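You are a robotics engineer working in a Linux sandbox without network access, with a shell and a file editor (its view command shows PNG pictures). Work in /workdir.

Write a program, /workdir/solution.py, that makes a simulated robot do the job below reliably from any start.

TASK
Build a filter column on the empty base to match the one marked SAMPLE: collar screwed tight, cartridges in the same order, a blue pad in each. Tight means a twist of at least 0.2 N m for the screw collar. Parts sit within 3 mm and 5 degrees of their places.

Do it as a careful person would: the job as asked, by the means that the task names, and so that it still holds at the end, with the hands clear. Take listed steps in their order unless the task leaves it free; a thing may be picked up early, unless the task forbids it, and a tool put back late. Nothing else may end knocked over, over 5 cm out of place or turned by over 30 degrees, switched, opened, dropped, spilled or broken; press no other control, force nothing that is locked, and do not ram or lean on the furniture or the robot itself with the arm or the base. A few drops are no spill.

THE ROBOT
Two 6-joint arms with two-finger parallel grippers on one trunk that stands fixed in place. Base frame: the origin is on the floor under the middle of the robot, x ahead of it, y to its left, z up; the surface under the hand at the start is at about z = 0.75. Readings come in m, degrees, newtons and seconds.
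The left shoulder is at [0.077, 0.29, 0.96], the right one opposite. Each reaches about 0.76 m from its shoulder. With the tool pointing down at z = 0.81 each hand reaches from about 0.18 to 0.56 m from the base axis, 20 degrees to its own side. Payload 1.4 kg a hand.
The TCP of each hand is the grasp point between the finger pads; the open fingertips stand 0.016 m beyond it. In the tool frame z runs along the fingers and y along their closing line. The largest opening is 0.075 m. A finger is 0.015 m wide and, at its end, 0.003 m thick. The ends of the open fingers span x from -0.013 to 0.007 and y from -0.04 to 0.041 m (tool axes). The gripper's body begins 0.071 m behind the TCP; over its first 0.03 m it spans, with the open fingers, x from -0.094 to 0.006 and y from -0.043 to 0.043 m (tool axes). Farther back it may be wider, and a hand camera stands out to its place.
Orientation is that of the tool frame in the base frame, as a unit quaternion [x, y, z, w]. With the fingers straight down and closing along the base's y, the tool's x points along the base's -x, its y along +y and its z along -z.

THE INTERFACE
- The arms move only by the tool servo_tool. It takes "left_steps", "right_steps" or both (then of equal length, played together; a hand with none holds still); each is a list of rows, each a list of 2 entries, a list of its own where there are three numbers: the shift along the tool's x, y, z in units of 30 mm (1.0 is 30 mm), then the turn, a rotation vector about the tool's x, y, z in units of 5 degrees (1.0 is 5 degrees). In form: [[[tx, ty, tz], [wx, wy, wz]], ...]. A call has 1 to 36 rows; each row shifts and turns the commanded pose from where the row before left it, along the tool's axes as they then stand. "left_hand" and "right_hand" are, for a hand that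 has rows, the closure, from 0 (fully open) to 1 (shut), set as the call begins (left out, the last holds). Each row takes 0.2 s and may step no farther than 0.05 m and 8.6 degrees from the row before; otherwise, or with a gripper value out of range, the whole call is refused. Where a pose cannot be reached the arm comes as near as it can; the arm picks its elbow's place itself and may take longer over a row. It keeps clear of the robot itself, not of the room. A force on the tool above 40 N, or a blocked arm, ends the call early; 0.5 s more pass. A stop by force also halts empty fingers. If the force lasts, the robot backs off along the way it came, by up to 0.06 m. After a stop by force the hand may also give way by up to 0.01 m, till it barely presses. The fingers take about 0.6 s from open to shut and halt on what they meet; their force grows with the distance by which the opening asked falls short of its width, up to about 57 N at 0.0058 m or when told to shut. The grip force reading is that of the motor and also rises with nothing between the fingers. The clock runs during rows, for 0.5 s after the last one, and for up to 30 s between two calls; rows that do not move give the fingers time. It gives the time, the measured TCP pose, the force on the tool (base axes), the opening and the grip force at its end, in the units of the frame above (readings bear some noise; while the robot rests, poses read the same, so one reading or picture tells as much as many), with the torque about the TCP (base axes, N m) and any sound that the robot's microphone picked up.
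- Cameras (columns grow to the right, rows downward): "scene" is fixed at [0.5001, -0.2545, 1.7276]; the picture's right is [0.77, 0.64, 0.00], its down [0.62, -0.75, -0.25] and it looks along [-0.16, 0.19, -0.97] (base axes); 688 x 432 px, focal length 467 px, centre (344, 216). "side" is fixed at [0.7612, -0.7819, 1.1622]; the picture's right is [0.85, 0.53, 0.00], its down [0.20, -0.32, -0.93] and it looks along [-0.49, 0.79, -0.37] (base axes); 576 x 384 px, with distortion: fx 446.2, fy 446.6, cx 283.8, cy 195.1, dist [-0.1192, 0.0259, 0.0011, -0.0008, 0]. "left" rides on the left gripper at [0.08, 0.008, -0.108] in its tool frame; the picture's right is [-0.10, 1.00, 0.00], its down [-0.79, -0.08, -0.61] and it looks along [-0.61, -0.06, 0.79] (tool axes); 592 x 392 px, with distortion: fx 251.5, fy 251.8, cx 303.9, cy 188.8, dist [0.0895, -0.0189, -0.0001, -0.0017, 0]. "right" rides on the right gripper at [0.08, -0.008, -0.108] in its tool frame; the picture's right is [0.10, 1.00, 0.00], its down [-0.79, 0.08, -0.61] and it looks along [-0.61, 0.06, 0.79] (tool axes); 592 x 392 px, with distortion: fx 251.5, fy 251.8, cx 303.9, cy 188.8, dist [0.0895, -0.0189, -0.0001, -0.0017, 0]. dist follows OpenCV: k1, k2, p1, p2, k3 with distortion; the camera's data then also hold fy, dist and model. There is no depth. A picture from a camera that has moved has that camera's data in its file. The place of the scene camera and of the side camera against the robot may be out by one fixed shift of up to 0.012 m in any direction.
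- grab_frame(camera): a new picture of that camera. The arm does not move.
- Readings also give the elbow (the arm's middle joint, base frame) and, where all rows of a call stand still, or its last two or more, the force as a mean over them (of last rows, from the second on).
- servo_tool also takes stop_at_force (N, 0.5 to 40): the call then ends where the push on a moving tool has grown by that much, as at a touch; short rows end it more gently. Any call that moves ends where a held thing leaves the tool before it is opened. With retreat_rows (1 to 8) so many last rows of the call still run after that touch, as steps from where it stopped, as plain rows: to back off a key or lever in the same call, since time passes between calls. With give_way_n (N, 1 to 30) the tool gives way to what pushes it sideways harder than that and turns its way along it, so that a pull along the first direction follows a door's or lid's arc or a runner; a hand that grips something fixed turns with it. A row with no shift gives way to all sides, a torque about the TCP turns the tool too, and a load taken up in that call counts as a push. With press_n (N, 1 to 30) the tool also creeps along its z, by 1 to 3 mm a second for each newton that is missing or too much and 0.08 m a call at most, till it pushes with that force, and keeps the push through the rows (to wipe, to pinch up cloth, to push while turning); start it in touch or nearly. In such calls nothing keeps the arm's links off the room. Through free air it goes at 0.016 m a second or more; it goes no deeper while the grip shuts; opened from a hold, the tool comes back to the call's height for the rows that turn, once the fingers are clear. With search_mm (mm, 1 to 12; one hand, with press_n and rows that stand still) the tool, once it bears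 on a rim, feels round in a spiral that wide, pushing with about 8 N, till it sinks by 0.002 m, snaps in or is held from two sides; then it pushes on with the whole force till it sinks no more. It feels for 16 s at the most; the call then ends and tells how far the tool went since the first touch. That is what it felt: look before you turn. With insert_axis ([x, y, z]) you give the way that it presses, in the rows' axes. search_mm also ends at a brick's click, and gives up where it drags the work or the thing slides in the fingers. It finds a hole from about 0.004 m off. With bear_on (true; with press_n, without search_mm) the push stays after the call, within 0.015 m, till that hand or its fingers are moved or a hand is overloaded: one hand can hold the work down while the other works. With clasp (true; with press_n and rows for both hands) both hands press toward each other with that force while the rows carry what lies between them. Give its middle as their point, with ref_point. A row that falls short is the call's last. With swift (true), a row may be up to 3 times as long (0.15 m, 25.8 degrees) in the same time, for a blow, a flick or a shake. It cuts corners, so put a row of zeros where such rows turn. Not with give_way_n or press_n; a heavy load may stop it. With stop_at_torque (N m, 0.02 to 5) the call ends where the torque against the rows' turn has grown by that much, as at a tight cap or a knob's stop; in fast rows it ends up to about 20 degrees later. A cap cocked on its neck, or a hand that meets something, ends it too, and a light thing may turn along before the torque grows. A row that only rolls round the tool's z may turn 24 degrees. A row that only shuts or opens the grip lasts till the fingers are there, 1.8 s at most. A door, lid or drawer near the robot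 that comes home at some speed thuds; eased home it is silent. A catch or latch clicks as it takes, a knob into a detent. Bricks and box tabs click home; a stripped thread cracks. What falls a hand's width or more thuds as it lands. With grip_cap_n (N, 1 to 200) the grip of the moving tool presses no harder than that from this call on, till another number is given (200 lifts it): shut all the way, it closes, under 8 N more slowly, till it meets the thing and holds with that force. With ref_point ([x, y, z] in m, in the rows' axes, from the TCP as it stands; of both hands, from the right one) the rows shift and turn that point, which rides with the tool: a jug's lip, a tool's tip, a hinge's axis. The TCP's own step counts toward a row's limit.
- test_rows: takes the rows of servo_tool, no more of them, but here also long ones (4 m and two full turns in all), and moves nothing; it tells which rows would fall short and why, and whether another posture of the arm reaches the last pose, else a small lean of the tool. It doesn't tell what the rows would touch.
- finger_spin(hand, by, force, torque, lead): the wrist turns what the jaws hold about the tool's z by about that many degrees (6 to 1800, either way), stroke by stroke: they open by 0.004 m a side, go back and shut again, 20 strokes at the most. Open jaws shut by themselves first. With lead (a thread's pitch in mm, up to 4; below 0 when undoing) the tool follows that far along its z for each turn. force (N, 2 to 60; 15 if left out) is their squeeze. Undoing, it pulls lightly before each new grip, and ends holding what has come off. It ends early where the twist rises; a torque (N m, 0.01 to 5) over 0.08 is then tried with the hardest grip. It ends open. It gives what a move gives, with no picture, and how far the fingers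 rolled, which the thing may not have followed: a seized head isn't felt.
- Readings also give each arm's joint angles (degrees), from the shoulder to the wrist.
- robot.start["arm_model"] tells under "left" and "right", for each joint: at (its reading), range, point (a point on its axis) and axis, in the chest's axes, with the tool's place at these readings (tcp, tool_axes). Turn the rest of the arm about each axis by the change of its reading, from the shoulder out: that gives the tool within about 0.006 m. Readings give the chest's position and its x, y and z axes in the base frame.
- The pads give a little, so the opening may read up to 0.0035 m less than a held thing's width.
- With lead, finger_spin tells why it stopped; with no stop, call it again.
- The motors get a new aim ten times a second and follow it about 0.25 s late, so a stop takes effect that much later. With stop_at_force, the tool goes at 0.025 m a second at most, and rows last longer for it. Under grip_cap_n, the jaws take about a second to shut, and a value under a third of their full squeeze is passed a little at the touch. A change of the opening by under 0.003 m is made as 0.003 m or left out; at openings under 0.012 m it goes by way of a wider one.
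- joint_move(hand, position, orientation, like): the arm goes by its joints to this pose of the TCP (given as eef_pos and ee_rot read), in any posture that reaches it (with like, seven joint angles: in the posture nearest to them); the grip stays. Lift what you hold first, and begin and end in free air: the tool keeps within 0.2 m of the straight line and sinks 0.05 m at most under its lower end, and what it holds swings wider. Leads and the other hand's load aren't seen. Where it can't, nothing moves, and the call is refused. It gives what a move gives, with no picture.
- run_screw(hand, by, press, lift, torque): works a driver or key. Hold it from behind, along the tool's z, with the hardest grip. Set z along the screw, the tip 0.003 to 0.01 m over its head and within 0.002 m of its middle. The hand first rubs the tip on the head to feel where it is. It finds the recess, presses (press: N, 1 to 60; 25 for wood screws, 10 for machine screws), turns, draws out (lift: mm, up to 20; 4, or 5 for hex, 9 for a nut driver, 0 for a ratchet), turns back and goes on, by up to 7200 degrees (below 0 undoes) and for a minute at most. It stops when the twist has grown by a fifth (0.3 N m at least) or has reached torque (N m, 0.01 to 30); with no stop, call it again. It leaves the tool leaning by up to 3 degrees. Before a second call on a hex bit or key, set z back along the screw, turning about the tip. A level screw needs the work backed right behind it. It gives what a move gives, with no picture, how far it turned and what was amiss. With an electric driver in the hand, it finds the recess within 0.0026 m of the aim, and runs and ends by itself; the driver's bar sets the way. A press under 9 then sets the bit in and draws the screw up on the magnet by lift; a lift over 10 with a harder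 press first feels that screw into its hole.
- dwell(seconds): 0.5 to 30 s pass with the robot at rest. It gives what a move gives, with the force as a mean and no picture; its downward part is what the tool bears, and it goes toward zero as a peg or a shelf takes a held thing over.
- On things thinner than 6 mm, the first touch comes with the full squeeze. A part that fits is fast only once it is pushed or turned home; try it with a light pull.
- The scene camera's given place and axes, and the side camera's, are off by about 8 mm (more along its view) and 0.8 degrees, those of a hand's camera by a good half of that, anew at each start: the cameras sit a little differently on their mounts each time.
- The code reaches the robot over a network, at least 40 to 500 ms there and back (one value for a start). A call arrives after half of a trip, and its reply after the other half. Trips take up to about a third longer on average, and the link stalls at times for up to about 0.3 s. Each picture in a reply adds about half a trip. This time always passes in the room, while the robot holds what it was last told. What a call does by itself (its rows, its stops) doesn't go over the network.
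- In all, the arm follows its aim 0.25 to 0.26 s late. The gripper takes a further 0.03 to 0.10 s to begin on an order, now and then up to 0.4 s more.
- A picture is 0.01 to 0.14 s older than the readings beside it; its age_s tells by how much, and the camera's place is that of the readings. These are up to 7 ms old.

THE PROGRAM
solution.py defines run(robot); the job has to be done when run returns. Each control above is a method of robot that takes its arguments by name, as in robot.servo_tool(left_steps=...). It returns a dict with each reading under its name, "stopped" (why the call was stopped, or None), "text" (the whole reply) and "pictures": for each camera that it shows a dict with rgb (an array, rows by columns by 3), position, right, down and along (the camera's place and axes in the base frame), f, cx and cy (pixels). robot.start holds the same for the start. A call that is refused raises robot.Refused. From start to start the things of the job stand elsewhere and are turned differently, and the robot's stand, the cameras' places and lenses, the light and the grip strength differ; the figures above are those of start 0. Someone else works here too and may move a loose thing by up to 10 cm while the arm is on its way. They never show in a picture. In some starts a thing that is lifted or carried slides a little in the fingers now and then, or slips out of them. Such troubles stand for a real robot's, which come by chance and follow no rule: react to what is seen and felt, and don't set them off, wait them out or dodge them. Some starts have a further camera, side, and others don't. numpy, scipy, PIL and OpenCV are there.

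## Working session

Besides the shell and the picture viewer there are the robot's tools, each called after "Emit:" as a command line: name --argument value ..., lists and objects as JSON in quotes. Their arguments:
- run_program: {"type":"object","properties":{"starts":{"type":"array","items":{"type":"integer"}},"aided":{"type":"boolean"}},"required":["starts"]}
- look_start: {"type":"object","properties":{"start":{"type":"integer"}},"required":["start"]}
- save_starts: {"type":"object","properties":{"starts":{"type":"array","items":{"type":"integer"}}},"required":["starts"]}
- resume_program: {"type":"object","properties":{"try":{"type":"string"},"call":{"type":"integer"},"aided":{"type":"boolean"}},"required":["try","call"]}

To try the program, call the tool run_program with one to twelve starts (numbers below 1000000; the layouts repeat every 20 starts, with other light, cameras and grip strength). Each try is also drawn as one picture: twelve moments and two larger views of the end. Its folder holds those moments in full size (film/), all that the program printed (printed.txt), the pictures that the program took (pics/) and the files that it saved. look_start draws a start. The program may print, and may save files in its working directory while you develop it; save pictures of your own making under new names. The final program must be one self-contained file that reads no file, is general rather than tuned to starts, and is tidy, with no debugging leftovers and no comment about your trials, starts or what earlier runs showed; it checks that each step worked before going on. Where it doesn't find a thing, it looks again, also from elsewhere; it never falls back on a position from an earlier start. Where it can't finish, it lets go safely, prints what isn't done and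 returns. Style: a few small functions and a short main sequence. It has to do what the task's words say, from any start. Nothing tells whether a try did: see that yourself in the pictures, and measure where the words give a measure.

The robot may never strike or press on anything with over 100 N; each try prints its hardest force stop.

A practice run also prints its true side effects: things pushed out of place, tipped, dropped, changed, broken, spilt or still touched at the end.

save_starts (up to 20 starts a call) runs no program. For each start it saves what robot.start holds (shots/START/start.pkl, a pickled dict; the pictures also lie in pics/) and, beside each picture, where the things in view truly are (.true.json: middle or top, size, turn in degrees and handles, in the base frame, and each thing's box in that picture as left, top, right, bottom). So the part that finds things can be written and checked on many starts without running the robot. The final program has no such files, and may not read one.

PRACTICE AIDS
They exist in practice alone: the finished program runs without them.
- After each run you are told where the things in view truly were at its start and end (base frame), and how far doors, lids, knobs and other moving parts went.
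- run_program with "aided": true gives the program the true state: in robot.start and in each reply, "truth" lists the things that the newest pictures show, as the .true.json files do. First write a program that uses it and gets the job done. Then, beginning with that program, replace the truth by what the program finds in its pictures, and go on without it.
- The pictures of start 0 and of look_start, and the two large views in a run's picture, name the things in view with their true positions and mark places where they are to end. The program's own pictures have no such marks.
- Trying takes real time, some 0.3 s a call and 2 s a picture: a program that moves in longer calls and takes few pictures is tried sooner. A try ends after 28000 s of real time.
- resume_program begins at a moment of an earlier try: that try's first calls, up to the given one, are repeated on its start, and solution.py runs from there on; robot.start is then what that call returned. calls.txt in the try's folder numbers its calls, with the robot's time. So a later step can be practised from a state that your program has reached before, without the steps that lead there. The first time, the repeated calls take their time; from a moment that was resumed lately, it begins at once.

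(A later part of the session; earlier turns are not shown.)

```bash
cd /workdir/dev; wc -l *.py head.txt; cat job.py
```

```text
   168 act.py
     6 an1.py
    13 an10.py
    14 an11.py
    18 an12.py
    24 an2.py
    31 an3.py
    13 an4.py
    25 an5.py
    16 an6.py
    12 an7.py
    12 an8.py
    13 an9.py
     1 cap.py
    42 cloth0.py
    62 cloth1.py
   591 core.py
     9 crops.py
    12 e1.py
    20 e10.py
    15 e11.py
     9 e12.py
    11 e13.py
    11 e14.py
    19 e15.py
    24 e2.py
    43 e3.py
    35 e4.py
    37 e6.py
    52 e7.py
    28 e8.py
    48 e9.py
     8 ed.py
  1614 final_v1.py
   121 find.py
   138 fit.py
    37 harness.py
    18 inject.py
   490 job.py
    23 joints.py
    17 kv.py
    78 lib0.py
    23 meas.py
    15 mont.py
    11 names.py
    23 ov.py
   133 plan.py
    20 plot.py
    22 q.py
    16 replay.py
     4 res.py
    38 ringmap.py
    15 rp.py
     7 t1.py
    23 t39.py
    16 t_askew.py
    18 t_band.py
    20 t_block.py
    16 t_col.py
    26 t_col2.py
    18 t_core.py
    24 t_core2.py
    14 t_core3.py
     7 t_crop.py
    32 t_det.py
     6 t_dims.py
    30 t_find.py
    20 t_fit.py
    12 t_grip.py
    10 t_h.py
    20 t_hold.py
    29 t_mount.py
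    25 t_pad.py
    22 t_pad2.py
    21 t_plan.py
    12 t_plan2.py
    12 t_pulse.py
    18 t_reach.py
    10 t_rect.py
     4 t_rim.py
    14 t_ring.py
    20 t_sits.py
    29 t_sits2.py
    25 t_tint.py
     7 t_turn.py
    17 vis0.py
    83 x0.py
    11 x1.py
     5 head.txt
  4981 total
from act import *

# ---------------------------------------------------------------- taking and setting down

SPACE = np.eye(6)[:3]
FINGERTIP = np.array([0.007, 0.0, 0.016])


def mouth(bench):
    return bench.column.position + bench.column.kind.height * UP


def seat(bench, sink):
    return pose(position=mouth(bench) - sink * UP)


def squared(hold):
    """A hold with the part's axis square to the closing line, as the fingers make it."""
    return pose(tool_axes(0, pitch_of(hold)).T, hold[:3, 3])


def in_fingers(arm):
    kind = arm.held.kind
    return -(0.012 if kind is PAD else 0.005) < arm.gap - kind.width < 0.004


def look_at_hold(bench, arm, fresh=False):
    """A view in which the held part has been found anew and is left out. A part that slides mostly sinks."""
    view, thing = bench.look(arm), arm.held
    kind, hold = thing.kind, arm.hold
    if not in_fingers(arm):
        raise Trouble(f"the {kind.name} is not in the fingers")
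    T = view.tool @ hold @ np.diag([1, min(1, arm.gap / kind.width) if kind is PAD else 1, 1, 1])
    across, up, none = view.tool[:3, 1], T[:3, 2], np.zeros(3)
    tilt = np.r_[np.cross(across, T[:3, 3] - view.tool[:3, 3]), across]
    if fresh:
        found = fit_outline([view], kind, T, [np.r_[0.002 * across, none], np.r_[0.0015 * up, none]], 0.01)[0]
        arm.middles.append(apply(np.linalg.inv(view.tool), found[:3, 3])[1])
        T = nudged(T, np.r_[(arm.middle - hold[1, 3]) * across, none])
    T, score = fit_outline([view], kind, T, [np.r_[0.003 * up, none]], 0.02)
    first = score  # dbg
    if fresh or score < 0.7 * thing.score:
        freedom = np.array([np.r_[0.0008 * np.cross(across, up), none], np.r_[0.001 * up, none], 0.025 * tilt])
        T, score = fit_outline([view], kind, T, freedom * (1 if fresh else 2), 0.03)
        thing.score = score
    arm.hold = squared(np.linalg.inv(view.tool) @ T)
    note('  hold', kind.name, '%.1f' % (arm.gap * 1000), hold[:3, 3] * 1000, '%.2f %.2f' % (first, score), hold[:3, :3].T @ (arm.hold - hold)[:3, 3] * 1000, '%.1f' % (pitch_of(arm.hold) - pitch_of(hold)), np.array(arm.middles[-1:]) * 1000 if fresh else '')  # dbg
    view.hide(apply(T, np.vstack([outline(kind, apply(np.linalg.inv(T), view.T[:3, 3]))[0], circle(kind.foot, 0)])))
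    return view


def refind(bench, arm, view, thing, spread):
    """A known thing's pose in a view, and its score. Its height is sure, so the arm's is set right by it."""
    for other in bench.loose:
        ahead = apply(np.linalg.inv(view.T), np.array([other.position, thing.position]))[:, 2]
        if apart(other.position, thing.position) > 0.02 and 0.04 < ahead[0] < ahead[1]:
            view.hide(np.vstack(other.hulls()))
    T, score = fit_outline([view], thing.kind, thing.T, np.diag([spread, spread, 0.001 if view.located else 0.003, 0, 0, 0])[:3], 0.015)
    error = T[2, 3] - thing.position[2]
    note('   refind', view.located, '%.1f' % (error * 1000))  # dbg
    if score > 0.7 * thing.kind.least:
        arm.rest = raised(arm.rest, -error)
    return raised(T, -error), score


def find_askew(bench, view, kind):
    """The pose and the score of a part that has caught on the column's rim, with its foot dipping in on one side."""
    out, place = circle(1, 0, 16), seat(bench, kind.sink / 2)
    leans = np.vstack([np.c_[-shift * out, kind.sink / (2 * kind.foot) * np.cross(UP, out)] for shift in (0.002, 0.004, 0.006)])
    best = leans[outline_scores(view, kind, place, leans, 1.6).argmax()]
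    return fit_outline([view], kind, nudged(place, best), np.diag([0.002, 0.002, 0.0015, 0.04, 0.04, 0])[:5], 0.02)


def confirm(bench, arm, thing, yaw):
    """Has a close look at a loose thing; True if it is what and where it was taken to be."""
    kind, planned = thing.kind, thing.position.copy()
    bench.move(arm, vantage(arm, planned + kind.height * UP, bench.things, yaw + (-30, 30, 0, -60)[thing.doubts % 4], 20), OPEN)
    arm.sync()
    view = bench.look(arm)
    bench.refresh(view)
    fits = [(fit_outline([view], other, thing.T, FLOOR * 0.012), other) for other in ([COLLAR, HOPPER] if kind in (COLLAR, HOPPER) else [kind])]
    (T, score), seen = max(fits, key=lambda fit: fit[0][1])
    note(' confirm', kind.name, thing.colour, thing in bench.loose, [float(round(f[0][1], 2)) for f in fits], (T[:3, 3] - planned) * 1000)  # dbg
    if not view.located or score < (0.7 if thing.doubts else 0.85) * seen.least:
        thing.doubts += 1
        return False
    thing.kind, thing.T = seen, T
    return thing in bench.loose and seen is kind and apart(T[:3, 3], planned) < 0.012


def take(bench, arm, thing, hold, yaw):
    """Grips a standing part and lifts it."""
    kind, hold = thing.kind, nudged(hold, [0, arm.middle, 0, 0, 0, 0])
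    over = tool_at(hold, thing.position + (kind.height - kind.tips + 0.016) * UP, yaw)
    bench.move(arm, over, opening_for(kind))
    view = bench.look(arm)
    T, score = find_askew(bench, view, kind) if thing is bench.placed else refind(bench, arm, view, thing, 0.002)
    note(' over', '%.2f' % score, (T[:3, 3] - thing.position) * 1000, offset(arm.T, over)[:3] * 1000)  # dbg
    if score < 0.7 * kind.least:
        raise Trouble(f"the {kind.name} is not where it was")
    thing.T, goal = T, tool_at(hold, T[:3, 3] + (T[:3, 2] - UP) * (kind.tips + kind.overlap), yaw)
    arm.follow(arm.line(raised(goal, 0.012)))
    if arm.descend(goal, hold[:3, 3], slack=0.001) > 0.004:
        raise Trouble(f"the fingers do not get down beside the {kind.name}")
    note(' at', (apply(arm.T, hold[:3, 3]) - thing.position) * 1000, np.degrees(offset(arm.T, goal)[3:]))  # dbg
    arm.grip(0, kind.squeeze)
    arm.held, arm.hold = thing, squared(np.linalg.inv(arm.T) @ thing.T)
    arm.hold[1, 3] = arm.middle
    bench.loose = [other for other in bench.loose if other is not thing]
    arm.follow(arm.line(raised(arm.T, 0.05)))
    look_at_hold(bench, arm, fresh=True)


def let_go(arm):
    """Opens the fingers, gently at first, and rises from between them. Fingertips that are caught in a cartridge's mouth rise first."""
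    kind = arm.held.kind
    arm.relax()
    for _ in range(5):
        arm.grip(max(arm.gap + 0.0035, kind.width - 0.001), 2)
        if arm.gap > kind.width - 0.0025:
            arm.grip(opening_for(kind), 8)
            arm.held = None
            arm.follow(arm.line(raised(arm.T, 0.045)))
            return
        note('  blocked', arm.gap)  # dbg
        arm.grip(0, kind.squeeze)
        arm.lift(0.002, FINGERTIP)
    raise Trouble("the fingers do not open")


def headings(bench, arm, position):
    """How awkward each yaw is for standing the held part at position."""
    around_it = [thing for thing in bench.things if apart(thing.position, position) > 0.001]
    return stance_costs(arm, [arm.hold], position, opening_for(arm.held.kind), around_it, (0, 0.04))[0]


def free_place(bench, arm, target):
    """A clear place on the table for the held part, from which it is easily taken on to target."""
    kind = arm.held.kind
    places = [np.array([x, y, TABLE]) for x in np.arange(0.34, 0.6, 0.03) for y in np.arange(-0.4, 0.3, 0.03)]
    room = [min(apart(place, thing.position) - thing.kind.radius for thing in bench.things) - kind.radius for place in places]
    ranked = sorted(zip(room, places), key=lambda entry: apart(entry[1], [0.42, target[1], 0]) - 4 * min(entry[0], 0.06))
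    costs = [(headings(bench, arm, place).min() + min(best_carry(bench.arms, kind, place, target, bench.things)[0], 50), place)
             for _, place in ranked[:16]]
    cost, place = min(costs, key=lambda entry: entry[0])
    if np.isinf(cost):
        raise Trouble(f"there is no place to put the {kind.name} down")
    return place


def set_down(bench, arm):
    """Stands the held part on a free place on the table."""
    bench.placed = None
    thing, place = arm.held, free_place(bench, arm, mouth(bench))
    yaw = YAWS[headings(bench, arm, place).argmin()]
    note(' set down', place, yaw)  # dbg
    bench.move(arm, tool_at(arm.hold, place + 0.04 * UP, yaw))
    look_at_hold(bench, arm)
    goal = tool_at(arm.hold, place, yaw)
    arm.follow(arm.line(raised(goal, 0.012)))
    arm.descend(goal, arm.hold[:3, 3], 0.001, slack=0.003)
    thing.T = pose(position=np.r_[apply(arm.T, arm.hold[:3, 3])[:2], TABLE])
    bench.loose.append(thing)
    let_go(arm)


def effort(bench, thing, column):
    """How awkward it is to bring a loose part onto a column, if need be by way of another place; 100 if impossible."""
    things, target = bench.things + [column], column.position + column.kind.height * UP
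    cost = best_carry(bench.arms, thing.kind, thing.position, target, things)[0]
    return cost if cost < 15 else min(15 + best_carry(bench.arms, thing.kind, thing.position, thing.position, things)[0], 100)


def choose(bench, things):
    """Of like parts, the least doubtful one, and of these the one that the grown column would hinder most."""
    grown = Thing(column_of(5), bench.column.position)
    return things[0] if len(things) == 1 else min(
        things, key=lambda thing: 200 * thing.doubts + 1.1 * effort(bench, thing, bench.column) - effort(bench, thing, grown))


def fetch(bench, kind, colour):
    """Brings a part of this kind and colour into a hand that can set it on the column, and returns that arm."""
    relayed, searches = [], 0
    for _ in range(20):
        likely = [thing for thing in bench.loose if thing.kind is kind and thing.doubts < 2 + searches]
        likely = [thing for thing in likely if thing.colour == colour] or [thing for thing in likely if thing.colour is None]
        if not likely:
            searches += 1
            if searches > 2:
                break
            bench.search()
            continue
        thing = choose(bench, [thing for thing in likely if thing in relayed and not thing.doubts] or likely)
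        target = seat(bench, 0 if kind is PAD else kind.sink)[:3, 3]
        cost, arm, hold, yaw = best_carry(bench.arms, kind, thing.position, target, bench.things)
        handy = best_carry(bench.arms, kind, np.array([0.42, target[1], TABLE]), target, [bench.sample])[0]
        relay = cost > handy + (50 if thing in relayed else 5)
        if relay:
            cost, arm, hold, yaw = best_carry(bench.arms, kind, thing.position, thing.position, bench.things)
        note('fetch', kind.name, colour, thing.position, arm.name, 'cost %.1f' % cost, 'yaw', yaw, 'pitch', pitch_of(hold).round(), relay, arm.reply['t'])  # dbg
        if np.isinf(cost):
            thing.doubts += 1
        elif not confirm(bench, arm, thing, yaw) or thing.colour != colour:
            thing.doubts += thing.colour is None and colour is not None
        else:
            take(bench, arm, thing, hold, yaw)
            if not relay:
                return arm
            set_down(bench, arm)
            relayed.append(thing)
    raise Failure(f"no {colour + ' ' if colour else ''}{kind.name} was found within reach")


# ---------------------------------------------------------------- building

# Where to aim in successive tries, ahead of and beside the mouth as it is seen, in mm.
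SHIFTS = [(0, 0), (-1.5, 0), (1.5, 0)]


def find_top(bench, arm, view, spread, share=0.8):
    """Finds the top part of the column anew in a view; False if it is not there."""
    top = bench.top()
    T, score = refind(bench, arm, view, top, spread)
    note('  top', top.kind.name, '%.2f' % score, (T[:3, 3] - top.position) * 1000)  # dbg
    if score < share * top.kind.least:
        return False
    bench.column.T[:2, 3] = T[:2, 3]
    return True


def hover(bench, arm):
    """Brings the held part over the column's mouth, following the column if it has been moved. Returns the yaw."""
    for _ in range(4):
        costs = headings(bench, arm, mouth(bench))
        if np.isinf(costs.min()):
            raise Trouble(f"the {arm.name} arm cannot reach the column")
        yaw = YAWS[costs.argmin()]
        bench.move(arm, tool_at(arm.hold, mouth(bench) + 0.035 * UP, yaw))
        view = look_at_hold(bench, arm)
        if find_top(bench, arm, view, 0.003):
            return yaw
        bench.refresh(view)
        bench.park(arm)
        bench.refresh(bench.scene())
    raise Trouble("the column cannot be made out")


def spiral(T, radius):
    """Poses that lead from T round a level spiral out to that radius, and back."""
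    angles = np.linspace(0, 5 * np.pi, 26)
    shifts = np.linspace(radius / 4, radius, len(angles))[:, None] * np.c_[np.cos(angles), np.sin(angles)]
    return [T] * 3 + [nudged(T, np.r_[shift, 0, 0, 0, 0]) for shift in shifts] + [T] * 2


def wiggle(arm, goal):
    """Pushes the held part down lightly and strains it round in a widening spiral, so that it slides onto its seat."""
    arm.press(arm.through(spiral(goal, 0.012)), arm.hold[:3, 3], 4)
    arm.press([arm.q] * 3, arm.hold[:3, 3], 0)


def insert(bench, arm):
    """Lowers the held part into the column's mouth. A pad enters only so far that the fingertips stay outside."""
    kind, yaw = arm.held.kind, hover(bench, arm)
    for shift in SHIFTS:
        over = tool_at(arm.hold, mouth(bench) + 0.014 * UP, yaw)
        arm.follow(arm.line(over, 0.005))
        note('  line', offset(arm.T, over)[:3] * 1000)  # dbg
        if not find_top(bench, arm, look_at_hold(bench, arm), 0.001, 0.6):
            raise Trouble("the column is not where it was")
        depth = apply(np.linalg.inv(arm.hold), FINGERTIP)[2] - 0.0025 if kind is PAD else kind.sink - 0.0005
        goal = tool_at(arm.hold, mouth(bench) + turn(np.radians([0, 0, yaw])) @ np.r_[shift, 0] / 1000, yaw)
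        if arm.descend(goal, arm.hold[:3, 3], depth) > -0.003 and kind is COLLAR:
            note('  wiggle', (apply(arm.T, arm.hold[:3, 3]) - mouth(bench)) * 1000)  # dbg
            wiggle(arm, goal)
        miss = apply(arm.T, arm.hold[:3, 3]) - mouth(bench)
        note(' insert', shift, miss * 1000, 'depth %.1f' % (depth * 1000), np.degrees((arm.T @ arm.hold)[:2, 2]), arm.reply[arm.name + '_contact_force'])  # dbg
        if miss[2] < (0.001 if kind is PAD else 0.0025) - depth and np.hypot(*miss[:2]) < (0.0025 if kind is PAD else 0.008):
            return
    raise Trouble(f"the {kind.name} does not go in")


def blueness(view, points):
    return tint_of(sample(view.rgb, view.project(points)) / 200)[:, 1]


def sits(bench, view, kind, sink):
    """Whether the view shows a part of this kind upright and that deep in the column's mouth."""
    place = seat(bench, sink)
    T, score = fit_outline([view], kind, place, np.diag([0.002, 0.002, 0.003, 0.03, 0.03, 0])[:5], 0.02)
    askew = kind is not PAD and find_askew(bench, view, kind)[1] > 1.03 * score
    blue = np.percentile(blueness(view, apply(T, circle(max(kind.face[0], 13) / 1000, (kind.face[1] - 2) / 1000, 24))), 20)
    seen = view.located and score > 0.9 * kind.least and (blue > 0.07 if kind.blue else blue < 0.15)
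    note(' sits', kind.name, '%.2f %.2f' % (score, blue), view.located, askew, offset(T, place)[:3] * 1000, np.degrees(T[:2, 2]))  # dbg
    return seen and not askew and -0.004 < T[2, 3] - place[2, 3] < 0.0025 and T[2, 2] > np.cos(np.radians(4))


def views_of_mouth(bench):
    return islice(bench.views_of(mouth(bench), (0, -40, 40), 25, (0.15, 0.19)), 3)


def seated(bench, arm, kind, sink):
    """Whether a part sits in its place, as seen from where the arm is or else from other places."""
    return sits(bench, bench.look(arm), kind, sink) or any(sits(bench, view, kind, sink) for view in views_of_mouth(bench))


def caught(bench, views):
    """Whether the views show the part that was last let go in or on the column's mouth, however it lies."""
    thing = bench.placed
    if thing.kind is PAD:
        filling = apply(seat(bench, PAD.sink), np.vstack([circle(radius, 0, 16) for radius in (0.005, 0.01, 0.014)]))
        note('   blue', [(blueness(view, filling) > 0.08).mean() for view in views])  # dbg
        return np.mean([blueness(view, filling) > 0.08 for view in views]) > 0.15
    thing.T, score = max((find_askew(bench, view, thing.kind) for view in views), key=lambda fit: fit[1])
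    return score > 0.9 * thing.kind.least


def take_back(bench):
    """Takes a part that has caught on the column's rim off again and stands it on the table."""
    thing = bench.placed
    _, arm, hold, yaw = best_carry(bench.arms, thing.kind, thing.position, thing.position, [bench.sample] + bench.loose)
    take(bench, arm, thing, hold, yaw)
    set_down(bench, arm)


def flatten(bench):
    """Topples a pad that stands up in the cartridge and pushes it down with the fingertips. Returns that arm."""
    _, arm, hold, yaw = best_carry(bench.arms, PAD, mouth(bench), mouth(bench), [bench.sample] + bench.loose)
    bench.move(arm, tool_at(hold, mouth(bench) + 0.035 * UP, yaw), 0.012)
    if not find_top(bench, arm, bench.look(arm), 0.003, 0.6):
        raise Trouble("the column is not where it was")
    goal = tool_at(hold, mouth(bench), yaw)
    arm.follow(arm.line(raised(goal, 0.004), 0.003))
    arm.follow(arm.through(spiral(raised(goal, 0.004), 0.016)))
    arm.descend(goal, hold[:3, 3], 0.012, 0.0015, 0.006)
    arm.relax()
    arm.follow(arm.line(raised(arm.T, 0.05)))
    return arm


def add(bench, kind, colour=None):
    """Sets a part on the column, or a pad into it. What an earlier try left there is kept or set right."""
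    views = list(views_of_mouth(bench)) if bench.placed else []
    if not any(sits(bench, view, kind, kind.sink) for view in views):
        stuck = views and caught(bench, views)
        if stuck and kind is PAD:
            arm = flatten(bench)
        else:
            if stuck:
                take_back(bench)
            bench.placed = None
            arm = fetch(bench, kind, colour)
            insert(bench, arm)
            bench.placed, arm.held.T = arm.held, seat(bench, kind.sink)
            let_go(arm)
        if not seated(bench, arm, kind, kind.sink):
            raise Trouble(f"the {kind.name} does not sit in its place")
    bench.placed = None
    if kind is not PAD:
        bench.level += 1
        bench.column.kind = column_of(bench.level)


def turning_range(costs):
    """The yaws, from high to low, through which the hand can turn in one stroke."""
    easy, low = costs < costs.min() + 2, costs.argmin()
    high = low
    for _ in range(10):
        up, down = (costs[i] if 0 <= i < len(YAWS) and easy[i] else np.inf for i in (high + 1, low - 1))
        high, low = high + (up < down), low - (down <= up and np.isfinite(down))
    return YAWS[low:high + 1][::-1]


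def best_turning(bench):
    """The arm, the hold and the yaws for turning the collar in long strokes."""
    others, choices = [thing for thing in bench.things if thing is not bench.column], []
    holds = [hold_of(COLLAR, pitch) for pitch in PITCHES]
    for arm in bench.arms:
        for pitch, hold, costs in zip(PITCHES, holds, stance_costs(arm, holds, bench.top().position, OPEN, others, (0, 0.015))):
            if np.isfinite(costs.min()):
                yaws = turning_range(costs)
                choices.append((costs.min() + (pitch / 30) ** 2 + 20 / len(yaws), arm, nudged(hold, [0, arm.middle, 0, 0, 0, 0]), yaws))
    if not choices:
        raise Trouble("no hand can turn the collar")
    return min(choices, key=lambda choice: choice[0])[1:]


def stroke(arm, hold, position, yaws, force, torques):
    """Turns the gripped collar through the yaws while pressing it down. True as soon as it resists enough."""
    point, yaw = hold[:3, 3], yaws[0]
    arm.press([arm.q] * 4, point, force)
    while yaw > yaws[-1]:
        start, yaw = yaw, max(yaws[-1], yaw - (10 if torques[-1] - np.median(torques) < 0.1 else 3))
        position = np.r_[position[:2], min(position[2], apply(arm.T, point)[2])]
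        arm.press(arm.through([tool_at(hold, position, between) for between in np.linspace(start, yaw, 4)[1:]]), point, force)
        torques.append(arm.reply[arm.name + "_torque"][2])
        twists = np.array(torques[-3:]) - np.median(torques)
        note('   turn', yaw, '%.2f %.2f' % (torques[-1], twists[-1]), (apply(arm.T, point) - np.r_[position[:2], TABLE]) * 1000, arm.reply[arm.name + '_contact_force'])  # dbg
        if twists[-1] > 0.4 or twists.min() > 0.24:
            return True
    return False


def tighten(bench):
    """Screws the collar down, stroke by stroke, till it is tight on its seat."""
    arm, hold, yaws = best_turning(bench)
    home, torques = bench.top().position[2], [0.12] * 9
    note('tighten', arm.name, yaws, pitch_of(hold).round(), arm.reply['t'])  # dbg
    collar = raised(bench.top().T, 0.003)
    bench.move(arm, tool_at(hold, collar[:3, 3] + 0.04 * UP, yaws[0]), OPEN)
    for count in range(int(1000 / max(np.ptp(yaws), 30)) + 1):
        arm.sync()
        collar, score = fit_outline([bench.look(arm)], COLLAR, collar, SPACE * 0.002)
        note('  stroke', '%.2f' % score, (collar[:3, 3] - bench.column.position) * 1000)  # dbg
        if score < 0.7 * COLLAR.least:
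            raise Trouble("the collar is not where it was")
        bench.column.T[:2, 3], goal = collar[:2, 3], tool_at(hold, collar[:3, 3], yaws[0])
        if not count:
            arm.follow(arm.line(raised(goal, 0.012)))
        arm.descend(goal, hold[:3, 3], slack=0.001)
        arm.grip(0, COLLAR.squeeze)
        tight = stroke(arm, hold, collar[:3, 3], yaws, 4 if collar[2, 3] > home + 0.003 and count < 3 else 16, torques)
        arm.press([arm.q] * 4, hold[:3, 3], 0)
        arm.grip(OPEN)
        if tight:
            arm.follow(arm.line(raised(arm.T, 0.045)))
            if not seated(bench, arm, COLLAR, COLLAR.height):
                raise Trouble("the collar is stiff but not down on its seat")
            return
        back = yaws[-1] + np.ptp(yaws) * eased(2 * len(yaws))
        lifts = np.minimum(np.arange(1, len(back) + 1), 4) * 0.002
        arm.follow(arm.through([tool_at(hold, collar[:3, 3] + lift * UP, yaw) for yaw, lift in zip(back, lifts)]))
    raise Failure("the collar does not get tight")


# ---------------------------------------------------------------- the job

def free_hands(bench):
    """Takes both hands out of whatever they are in, and puts down what they hold."""
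    for arm in bench.arms:
        arm.relax()
        if not (arm.held and in_fingers(arm)):
            if arm.held and apart(apply(arm.T, arm.hold[:3, 3]), mouth(bench)) < 0.04:
                bench.placed, arm.held.T = arm.held, seat(bench, arm.held.kind.sink)
            arm.held = None
            arm.grip(max(arm.gap + 0.012, 0.04))
        if np.abs(arm.q - PARK).max() > 0.15:
            arm.lift(0.04, FINGERTIP)
        arm.sync()
        if arm.held:
            set_down(bench, arm)


def withdraw(bench):
    free_hands(bench)
    for arm in bench.arms:
        bench.park(arm)


def persist(bench, step, *arguments):
    """Does a step. After a mishap it frees the hands, looks at the table anew and starts the step over."""
    for attempt in range(6):
        try:
            if attempt:
                free_hands(bench)
                bench.search()
            return step(bench, *arguments)
        except Trouble as trouble:
            note('TROUBLE', trouble)  # dbg
            print(f"Mishap: {trouble}.")
    raise Failure("there were too many mishaps")


def experiment(robot):
    bench, steps = Bench(robot), [("the whole column",)]
    try:
        persist(bench, Bench.survey)
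        steps = [("setting the collar", add, COLLAR), ("tightening the collar", tighten)]
        for colour in persist(bench, read_sample):
            steps += [(f"the {colour} cartridge", add, CARTRIDGE, colour), ("its pad", add, PAD)]
        steps += [("the hopper", add, HOPPER), ("the cover", add, COVER)]
        while steps:
            persist(bench, *steps[0][1:])
            steps.pop(0)
        print("The column is built.")
    except Failure as failure:
        note('FAILURE', failure)  # dbg
        print(f"Stopped, because {failure}. Not done: {', '.join(step[0] for step in steps)}.")
    with suppress(Failure):
        persist(bench, withdraw)
    note('done', bench.arms[0].reply['t'])  # dbg
```

```bash
cd /workdir/dev; cat plan.py act.py
```

```text
from find import *

# ---------------------------------------------------------------- keeping clear

OPEN = 0.075
PARK = np.radians([-50, -10, 125, 45, 90, 0])
YAWS, PITCHES = np.arange(-170, 171, 10), np.arange(15, 56, 5)
# Points on the hand camera's line of sight to the fingertips, in the tool frame.
SIGHT = np.linspace([0.02, 0, -0.005, 0], [0.065, 0, -0.08, 0], 5)


def hand_shape(opening):
    """Balls (x, y, z, radius) that cover the fingers, the gripper's body and its camera, in the tool frame."""
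    finger = [(7, 3, 16), (-5, 3, 16), (8, 7, 0), (-18, 7, 0), (8, 12, -20), (-37, 12, -20), (8, 22, -42),
              (-30, 22, -42), (-62, 22, -42), (8, 38, -62), (-45, 38, -62), (-100, 38, -60)]
    balls = [(x, side * (500 * opening + y), z, 0) for x, thickness, z in finger for y in (0, thickness) for side in (-1, 1)]
    balls += [(x, y, -82, 22) for x in (-14, -76) for y in (-24, 24)] + [(-44, 0, -125, 50), (-44, 0, -175, 48)]
    balls += [(45, 0, -122, 8)] + [(88, y, -120, 16) for y in (-20, 20)]
    return np.array(balls) / 1000


def shape_of(arm):
    """Balls that cover the hand and what it holds."""
    if arm.held is None:
        return hand_shape(arm.gap)
    points = np.vstack([circle(arm.held.kind.radius, z, 8) for z in (0, arm.held.kind.height)])
    return np.vstack([hand_shape(arm.gap), np.c_[apply(arm.hold, points), np.zeros(16)]])


def clearance(arm, q, balls, things, dip=0.0):
    """For each joint vector, the least distance of the balls and the forearm from the things, the table, the
    robot's stand and the space high over the table's far side. The fingers may come nearer to the table by dip."""
    T, _, joints = arm.forward(q)
    share = np.linspace(0, 1, 6)[:, None]
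    forearm = joints[..., 2:3, :] * share + joints[..., 3:4, :] * (1 - share)
    x, y, z = np.moveaxis(apply(arm.foot(), np.concatenate([apply(T, balls[:, :3]), forearm, joints[..., 4:5, :]], -2)), -1, 0)
    radii = np.r_[balls[:, 3], [0.042] * 7]
    distance = np.minimum(np.maximum(x - 0.17, z - 0.925), np.maximum(z - TABLE + dip * (radii == 0), 0.25 - x))
    distance = np.minimum(distance, np.maximum(0.62 - x, 1.22 - z))
    for thing in things:
        radial = np.hypot(x - thing.position[0], y - thing.position[1])
        for radius, top in thing.kind.solids:
            beside, above = radial - radius, z - thing.position[2] - top
            distance = np.minimum(distance, np.where((beside > 0) & (above > 0), np.hypot(beside, above), np.maximum(beside, above)))
    return (distance - radii).min(-1)


def route(arm, goal, things):
    """A smooth path in joint space to goal that keeps clear of the things and keeps a held part about upright."""
    start, balls, random = arm.q, shape_of(arm), np.random.default_rng(0)
    ends = clearance(arm, np.array([start, goal]), balls, things)
    t = np.linspace(0, 1, 201)[:, None]
    blend = np.hstack([(1 - t) ** 3, 3 * t * (1 - t) ** 2, 3 * t * t * (1 - t), t ** 3])
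    for margin, count in ((0.05, 80), (0.03, 300), (0.015, 600)):
        bends = random.normal(size=(count, 2, 6)) * np.linspace(0, 0.8, count)[:, None, None] * [1, 1, 1, 0.3, 0.3, 0.3]
        bends[..., 3] -= bends[..., 1] + bends[..., 2]
        bends[::2, 1] = bends[::2, 0]
        for bend in bends:
            handles = np.linspace(start, goal, 4)
            handles[1:3] = np.clip(handles[1:3] + bend, arm.limits[0] + 0.03, arm.limits[1] - 0.03)
            curve = blend @ handles
            T = arm.forward(curve[::5])[0]
            if arm.held and (T @ arm.hold)[:, 2, 2].min() < 0.88:
                continue
            gone = [np.linalg.norm(T[:, :3, 3] - T[end, :3, 3], axis=1) for end in (0, -1)]
            needed = np.minimum(margin, np.minimum(ends[0] + 8 * margin * gone[0], ends[1] + 8 * margin * gone[1]) - 0.003)
            if (clearance(arm, curve[::5], balls, things) > needed).all():
                return arm.paced(curve)
    raise Trouble(f"the {arm.name} arm has no clear way")


# ---------------------------------------------------------------- choosing how to stand the hand

def hold_of(kind, pitch):
    """The pose in the tool frame of an upright part that is gripped at this pitch."""
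    axes, lean = tool_axes(0, pitch).T, np.radians(pitch)
    height = kind.tips + kind.overlap * np.cos(lean) + 0.005 * np.sin(lean)
    return pose(axes, [0.002, 0, 0.016 - kind.overlap] - height * axes[:, 2])


def pitch_of(hold):
    return np.degrees(np.arctan2(-hold[0, 2], -hold[2, 2]))


def tool_at(hold, position, yaw):
    """The tool's pose that stands the held part upright at position, with the hand heading toward yaw."""
    return pose(turn(np.radians([0, 0, yaw])), position) @ np.linalg.inv(hold)


def opening_for(kind):
    return min(OPEN, kind.width + 0.025)


def stance_costs(arm, holds, position, opening, things, rises=(0,)):
    """For each hold and yaw, how awkward it is to have the part at position and at the rises above; inf if impossible."""
    T = np.array([[tool_at(hold, position, yaw) for yaw in YAWS] for hold in holds])
    cost, q = np.zeros(T.shape[:2]), None
    for rise in rises:
        q, reached = arm.joints_for(pose(position=rise * UP) @ T, q)
        _, _, elbow, nod, swing, roll = np.moveaxis(np.degrees(q), -1, 0)
        spare = np.min([0.65 * (elbow - 34), 86 - np.abs(nod), 72 - np.abs(swing - 90), 112 - np.abs(roll), 165 - elbow], 0)
        room = clearance(arm, q, hand_shape(opening), things, dip=0.03)
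        awkward = np.maximum(1 - spare / 15, 0) ** 2 * 4 + np.maximum(1 - room / 0.022, 0) ** 2 * 8
        awkward += ((swing - 90) / 60) ** 2 + (roll / 90) ** 2
        cost = np.maximum(cost, np.where(reached & (spare > 0) & (room > 0.003), awkward, np.inf))
    q = arm.joints_for(pose(position=0.015 * UP) @ T, q)[0]
    return cost + 4 * np.clip(1 - clearance(arm, q, SIGHT, things, dip=0.03) / 0.015, 0, 1)


def best_carry(arms, kind, source, target, things):
    """The cost, the arm, the hold and the yaw for taking a part from source to target."""
    holds, choices = [hold_of(kind, pitch) for pitch in PITCHES], []
    others = [thing for thing in things if np.linalg.norm(thing.position - source) > 0.001]
    around_target = [thing for thing in others if np.linalg.norm((thing.position - target)[:2]) > 0.001]
    for rank, arm in enumerate(arms):
        taking = stance_costs(arm, holds, source, opening_for(kind), others, (0, 0.05))
        setting = stance_costs(arm, holds, target, opening_for(kind), around_target, (0, 0.04))
        cost = taking + (1.5 * setting.min(1) + (PITCHES / 35) ** 2)[:, None] + rank
        i, j = np.unravel_index(cost.argmin(), cost.shape)
        choices.append((cost[i, j], arm, holds[i], YAWS[j]))
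    return min(choices, key=lambda choice: choice[0])


def vantage(arm, point, things, yaw=None, pitch=15, distances=(0.21, 0.27), rise=20):
    """A pose of the tool from which the hand's camera sees point beyond the fingers, rise degrees off the picture's middle."""
    sight = np.array([0, -np.sin(np.radians(rise)), np.cos(np.radians(rise))])
    holds = [pose(tool_axes(0, lean).T, apply(arm.lens, distance * sight)) for distance in distances for lean in PITCHES]
    cost = stance_costs(arm, holds, point, OPEN, things) + 0.5 * np.repeat(np.arange(len(distances)), len(PITCHES))[:, None]
    cost += np.tile(np.abs(PITCHES - pitch) / 8, len(distances))[:, None] + (0 if yaw is None else np.abs(YAWS - yaw) / 25)
    i, j = np.unravel_index(cost.argmin(), cost.shape)
    if np.isinf(cost[i, j]):
        raise Trouble(f"the {arm.name} hand has no place to look from")
    return tool_at(holds[i], point, YAWS[j])
from plan import *

# ---------------------------------------------------------------- the work place

LOOSE = [COLLAR, CARTRIDGE, PAD, HOPPER, COVER]
# Places (yaw, pitch, x, y, z) from which the right hand looks over the table; the left hand's are mirrored.
STATIONS = [(0, 5, 0.33, -0.3, 0.95), (60, 20, 0.4, -0.25, 0.92), (-20, 25, 0.4, -0.15, 0.9),
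            (30, 35, 0.55, -0.2, 0.95), (70, 15, 0.4, -0.4, 1.0), (10, 15, 0.35, -0.2, 0.87)]


def apart(one, other):
    return np.linalg.norm((one - other)[:2])


class Bench:
    """The arms, and what is known about the things on the table."""

    def __init__(self, robot):
        self.robot, self.calibration = robot, Calibration()
        self.arms = [Arm(robot, name, self.calibration) for name in HANDS]
        self.sample, self.column = Thing(SAMPLE, [np.inf] * 3), Thing(column_of(0), [np.inf] * 3)
        self.loose, self.placed, self.level = [], None, 0

    @property
    def things(self):
        return [thing for thing in [self.sample, self.column, self.placed] + self.loose if thing and thing.found]

    def top(self):
        """The column's top part."""
        kind, z = STACK[self.level - 1] if self.level else (self.column.kind, 0)
        return Thing(kind, self.column.position + z / 1000 * UP)

    def park(self, arm):
        """Folds an arm away, with what it holds upright."""
        goal = PARK.copy()
        goal[3] -= np.radians(pitch_of(arm.hold) - 20) if arm.held else 0
        if np.abs(arm.q - goal).max() > 0.15:
            arm.follow(route(arm, goal, self.things))

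    def move(self, arm, T, opening=None):
        """Takes one hand to the pose T, with the other out of its way."""
        goal, reached = arm.joints_for(T)
        if not reached:
            raise Trouble(f"the {arm.name} arm cannot reach there")
        for other in self.arms:
            if other is not arm:
                self.park(other)
        arm.follow(route(arm, goal, self.things), opening)

    def look(self, arm):
        view, balls = arm.look(), hand_shape(arm.gap)
        fingers = balls[balls[:, 3] == 0, :3]
        roots = fingers[fingers[:, 2] < -0.05]
        for points in (fingers[fingers[:, 1] > 0], fingers[fingers[:, 1] < 0], np.vstack([roots, roots - 0.04 * UP])):
            view.hide(apply(view.tool, points))
        keep(self, arm, view)  # dbg
        return view

    def views_of(self, point, yaws, *stance):
        """Views of a point with either hand's camera, one after the other."""
        for yaw in yaws:
            for arm in self.arms if point[1] < 0.1 else self.arms[::-1]:
                try:
                    T = vantage(arm, point, self.things, yaw, *stance)
                except Trouble:
                    continue
                self.move(arm, T, OPEN)
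                yield self.look(arm)

    def scene(self):
        view = View(self.robot.grab_frame(camera="scene")["pictures"]["scene"])
        view.corners = cloth_corners(view, 1.0)
        if self.calibration.scene is None:
            self.calibration.map_from(view)
        view.T = self.calibration.scene_pose()
        keep(self, None, view)  # dbg
        return view

    def tour(self, arm):
        """Views from those of the arm's stations that are clear, drawn back a little where need be."""
        side, views = -np.sign(arm.points[0, 1]), []
        for yaw, pitch, x, y, z in STATIONS:
            poses = np.array([pose(tool_axes(side * yaw, pitch), [x - back, side * y, z]) for back in (0, 0.04, 0.08)])
            q, reached = arm.joints_for(poses)
            clear = poses[reached & (clearance(arm, q, hand_shape(OPEN), self.things) > 0.045)]
            if len(clear):
                self.move(arm, clear[0], OPEN)
                views.append(self.look(arm))
        return [view for view in views if view.located]

    def track(self, chart, thing, other):
        """Finds the sample or the column, or follows it if it has been moved."""
        here = outline_scores(chart.view, thing.kind, thing.T, np.zeros((1, 6)), 1.6)[0] if thing.found else 0
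        chart = copy(chart)
        chart.blot(other)
        for new in chart.detect([thing.kind], max(0.7, here + 0.3)):
            if not thing.found or apart(new.position, thing.position) < min(0.13, apart(new.position, other.position)):
                note(' track', thing.kind is SAMPLE, thing.position, new.position, here, new.score)  # dbg
                thing.T = new.T
                break

    def refresh(self, view):
        """Brings the list of things up to date with a view."""
        chart = Chart(view)
        self.track(chart, self.sample, self.column)
        self.track(chart, self.column, self.sample)
        for thing in filter(None, (self.sample, self.column, self.placed)):
            chart.blot(thing)
        self.loose = [thing for thing in self.loose if not chart.bare(thing)]
        for new in chart.detect(LOOSE):
            old = min(self.loose, key=lambda thing: apart(thing.position, new.position), default=None)
            sure = new.score > (0.6 if new.seen_from > 0.8 else new.kind.least if new.seen_from < 0.43 else np.inf)
            if old is None or apart(old.position, new.position) > 0.028:
                old = new
                self.loose += [new] * bool(sure)
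            elif new.kind is old.kind:
                old.score = max(old.score, new.score)
                if new.seen_from < max(old.seen_from, 0.3) and (sure or old.seen_from > 0.5 or apart(old.position, new.position) < 0.008):
                    old.T, old.seen_from, old.doubts = new.T, new.seen_from, min(old.doubts, 1) if sure else old.doubts
            elif sure and new.seen_from < 0.5 and (new.score > old.score or old.seen_from > 0.5 or old.doubts):
                old.kind, old.T, old.score, old.seen_from, old.doubts = new.kind, new.T, new.score, new.seen_from, 0
            old.colour = (chart.colour(old) or old.colour) if old.kind is CARTRIDGE else None
        return chart

    def survey(self):
        """Folds the arms away, finds the things and learns the errors of the cameras and arms."""
        for arm in self.arms:
            arm.follow(arm.sweep(np.r_[arm.q[0], PARK[1:]]), OPEN)
            arm.follow(arm.sweep(PARK))
        scene, views = self.scene(), []
        for arm in self.arms + [None]:
            self.sample.T[:3, 3], self.column.T[:3, 3], self.loose = np.inf, np.inf, []
            scene.T = self.calibration.scene_pose()
            self.refresh(scene)
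            for view in views:
                self.calibration.refit(view)
                self.refresh(view)
            views += self.tour(arm) if arm else []
        self.calibration.fix_map()
        note_things(self)  # dbg

    def search(self):
        """Looks again, from above and with both hands."""
        for arm in self.arms:
            self.park(arm)
        self.refresh(self.scene())
        for arm in self.arms:
            for view in self.tour(arm):
                self.refresh(view)


def read_sample(bench):
    """The colours of the sample's cartridges, from the bottom up."""
    heights = [z / 1000 for kind, z in STACK if kind is CARTRIDGE]
    if not (bench.sample.found and bench.column.found):
        raise Trouble("the sample or the empty base is not in sight")
    for view in bench.views_of(bench.sample.position + 0.12 * UP, (None, -40, 40), 30, (0.24, 0.3), 8):
        T, score = fit_outline([view], SAMPLE, bench.sample.T, FLOOR * 0.005)
        chart = Chart(view)
        bands = [chart.band(T[:3, 3] + z * UP) for z in heights]
        note('sample', bands, score, (T[:3, 3] - bench.sample.position) * 1000)  # dbg
        if score > 0.7 and all(band is not None for band in bands):
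            plain = [band[0] for band in bands if colour_name(band, 0) == "white"] or [0]
            order = [colour_name(band, np.mean(plain)) for band in bands]
            if len(set(order)) == len(order) and np.ptp(plain) > 0.08:
                bench.sample.T = T
                return order
    raise Trouble("the sample's cartridges cannot be made out")
```

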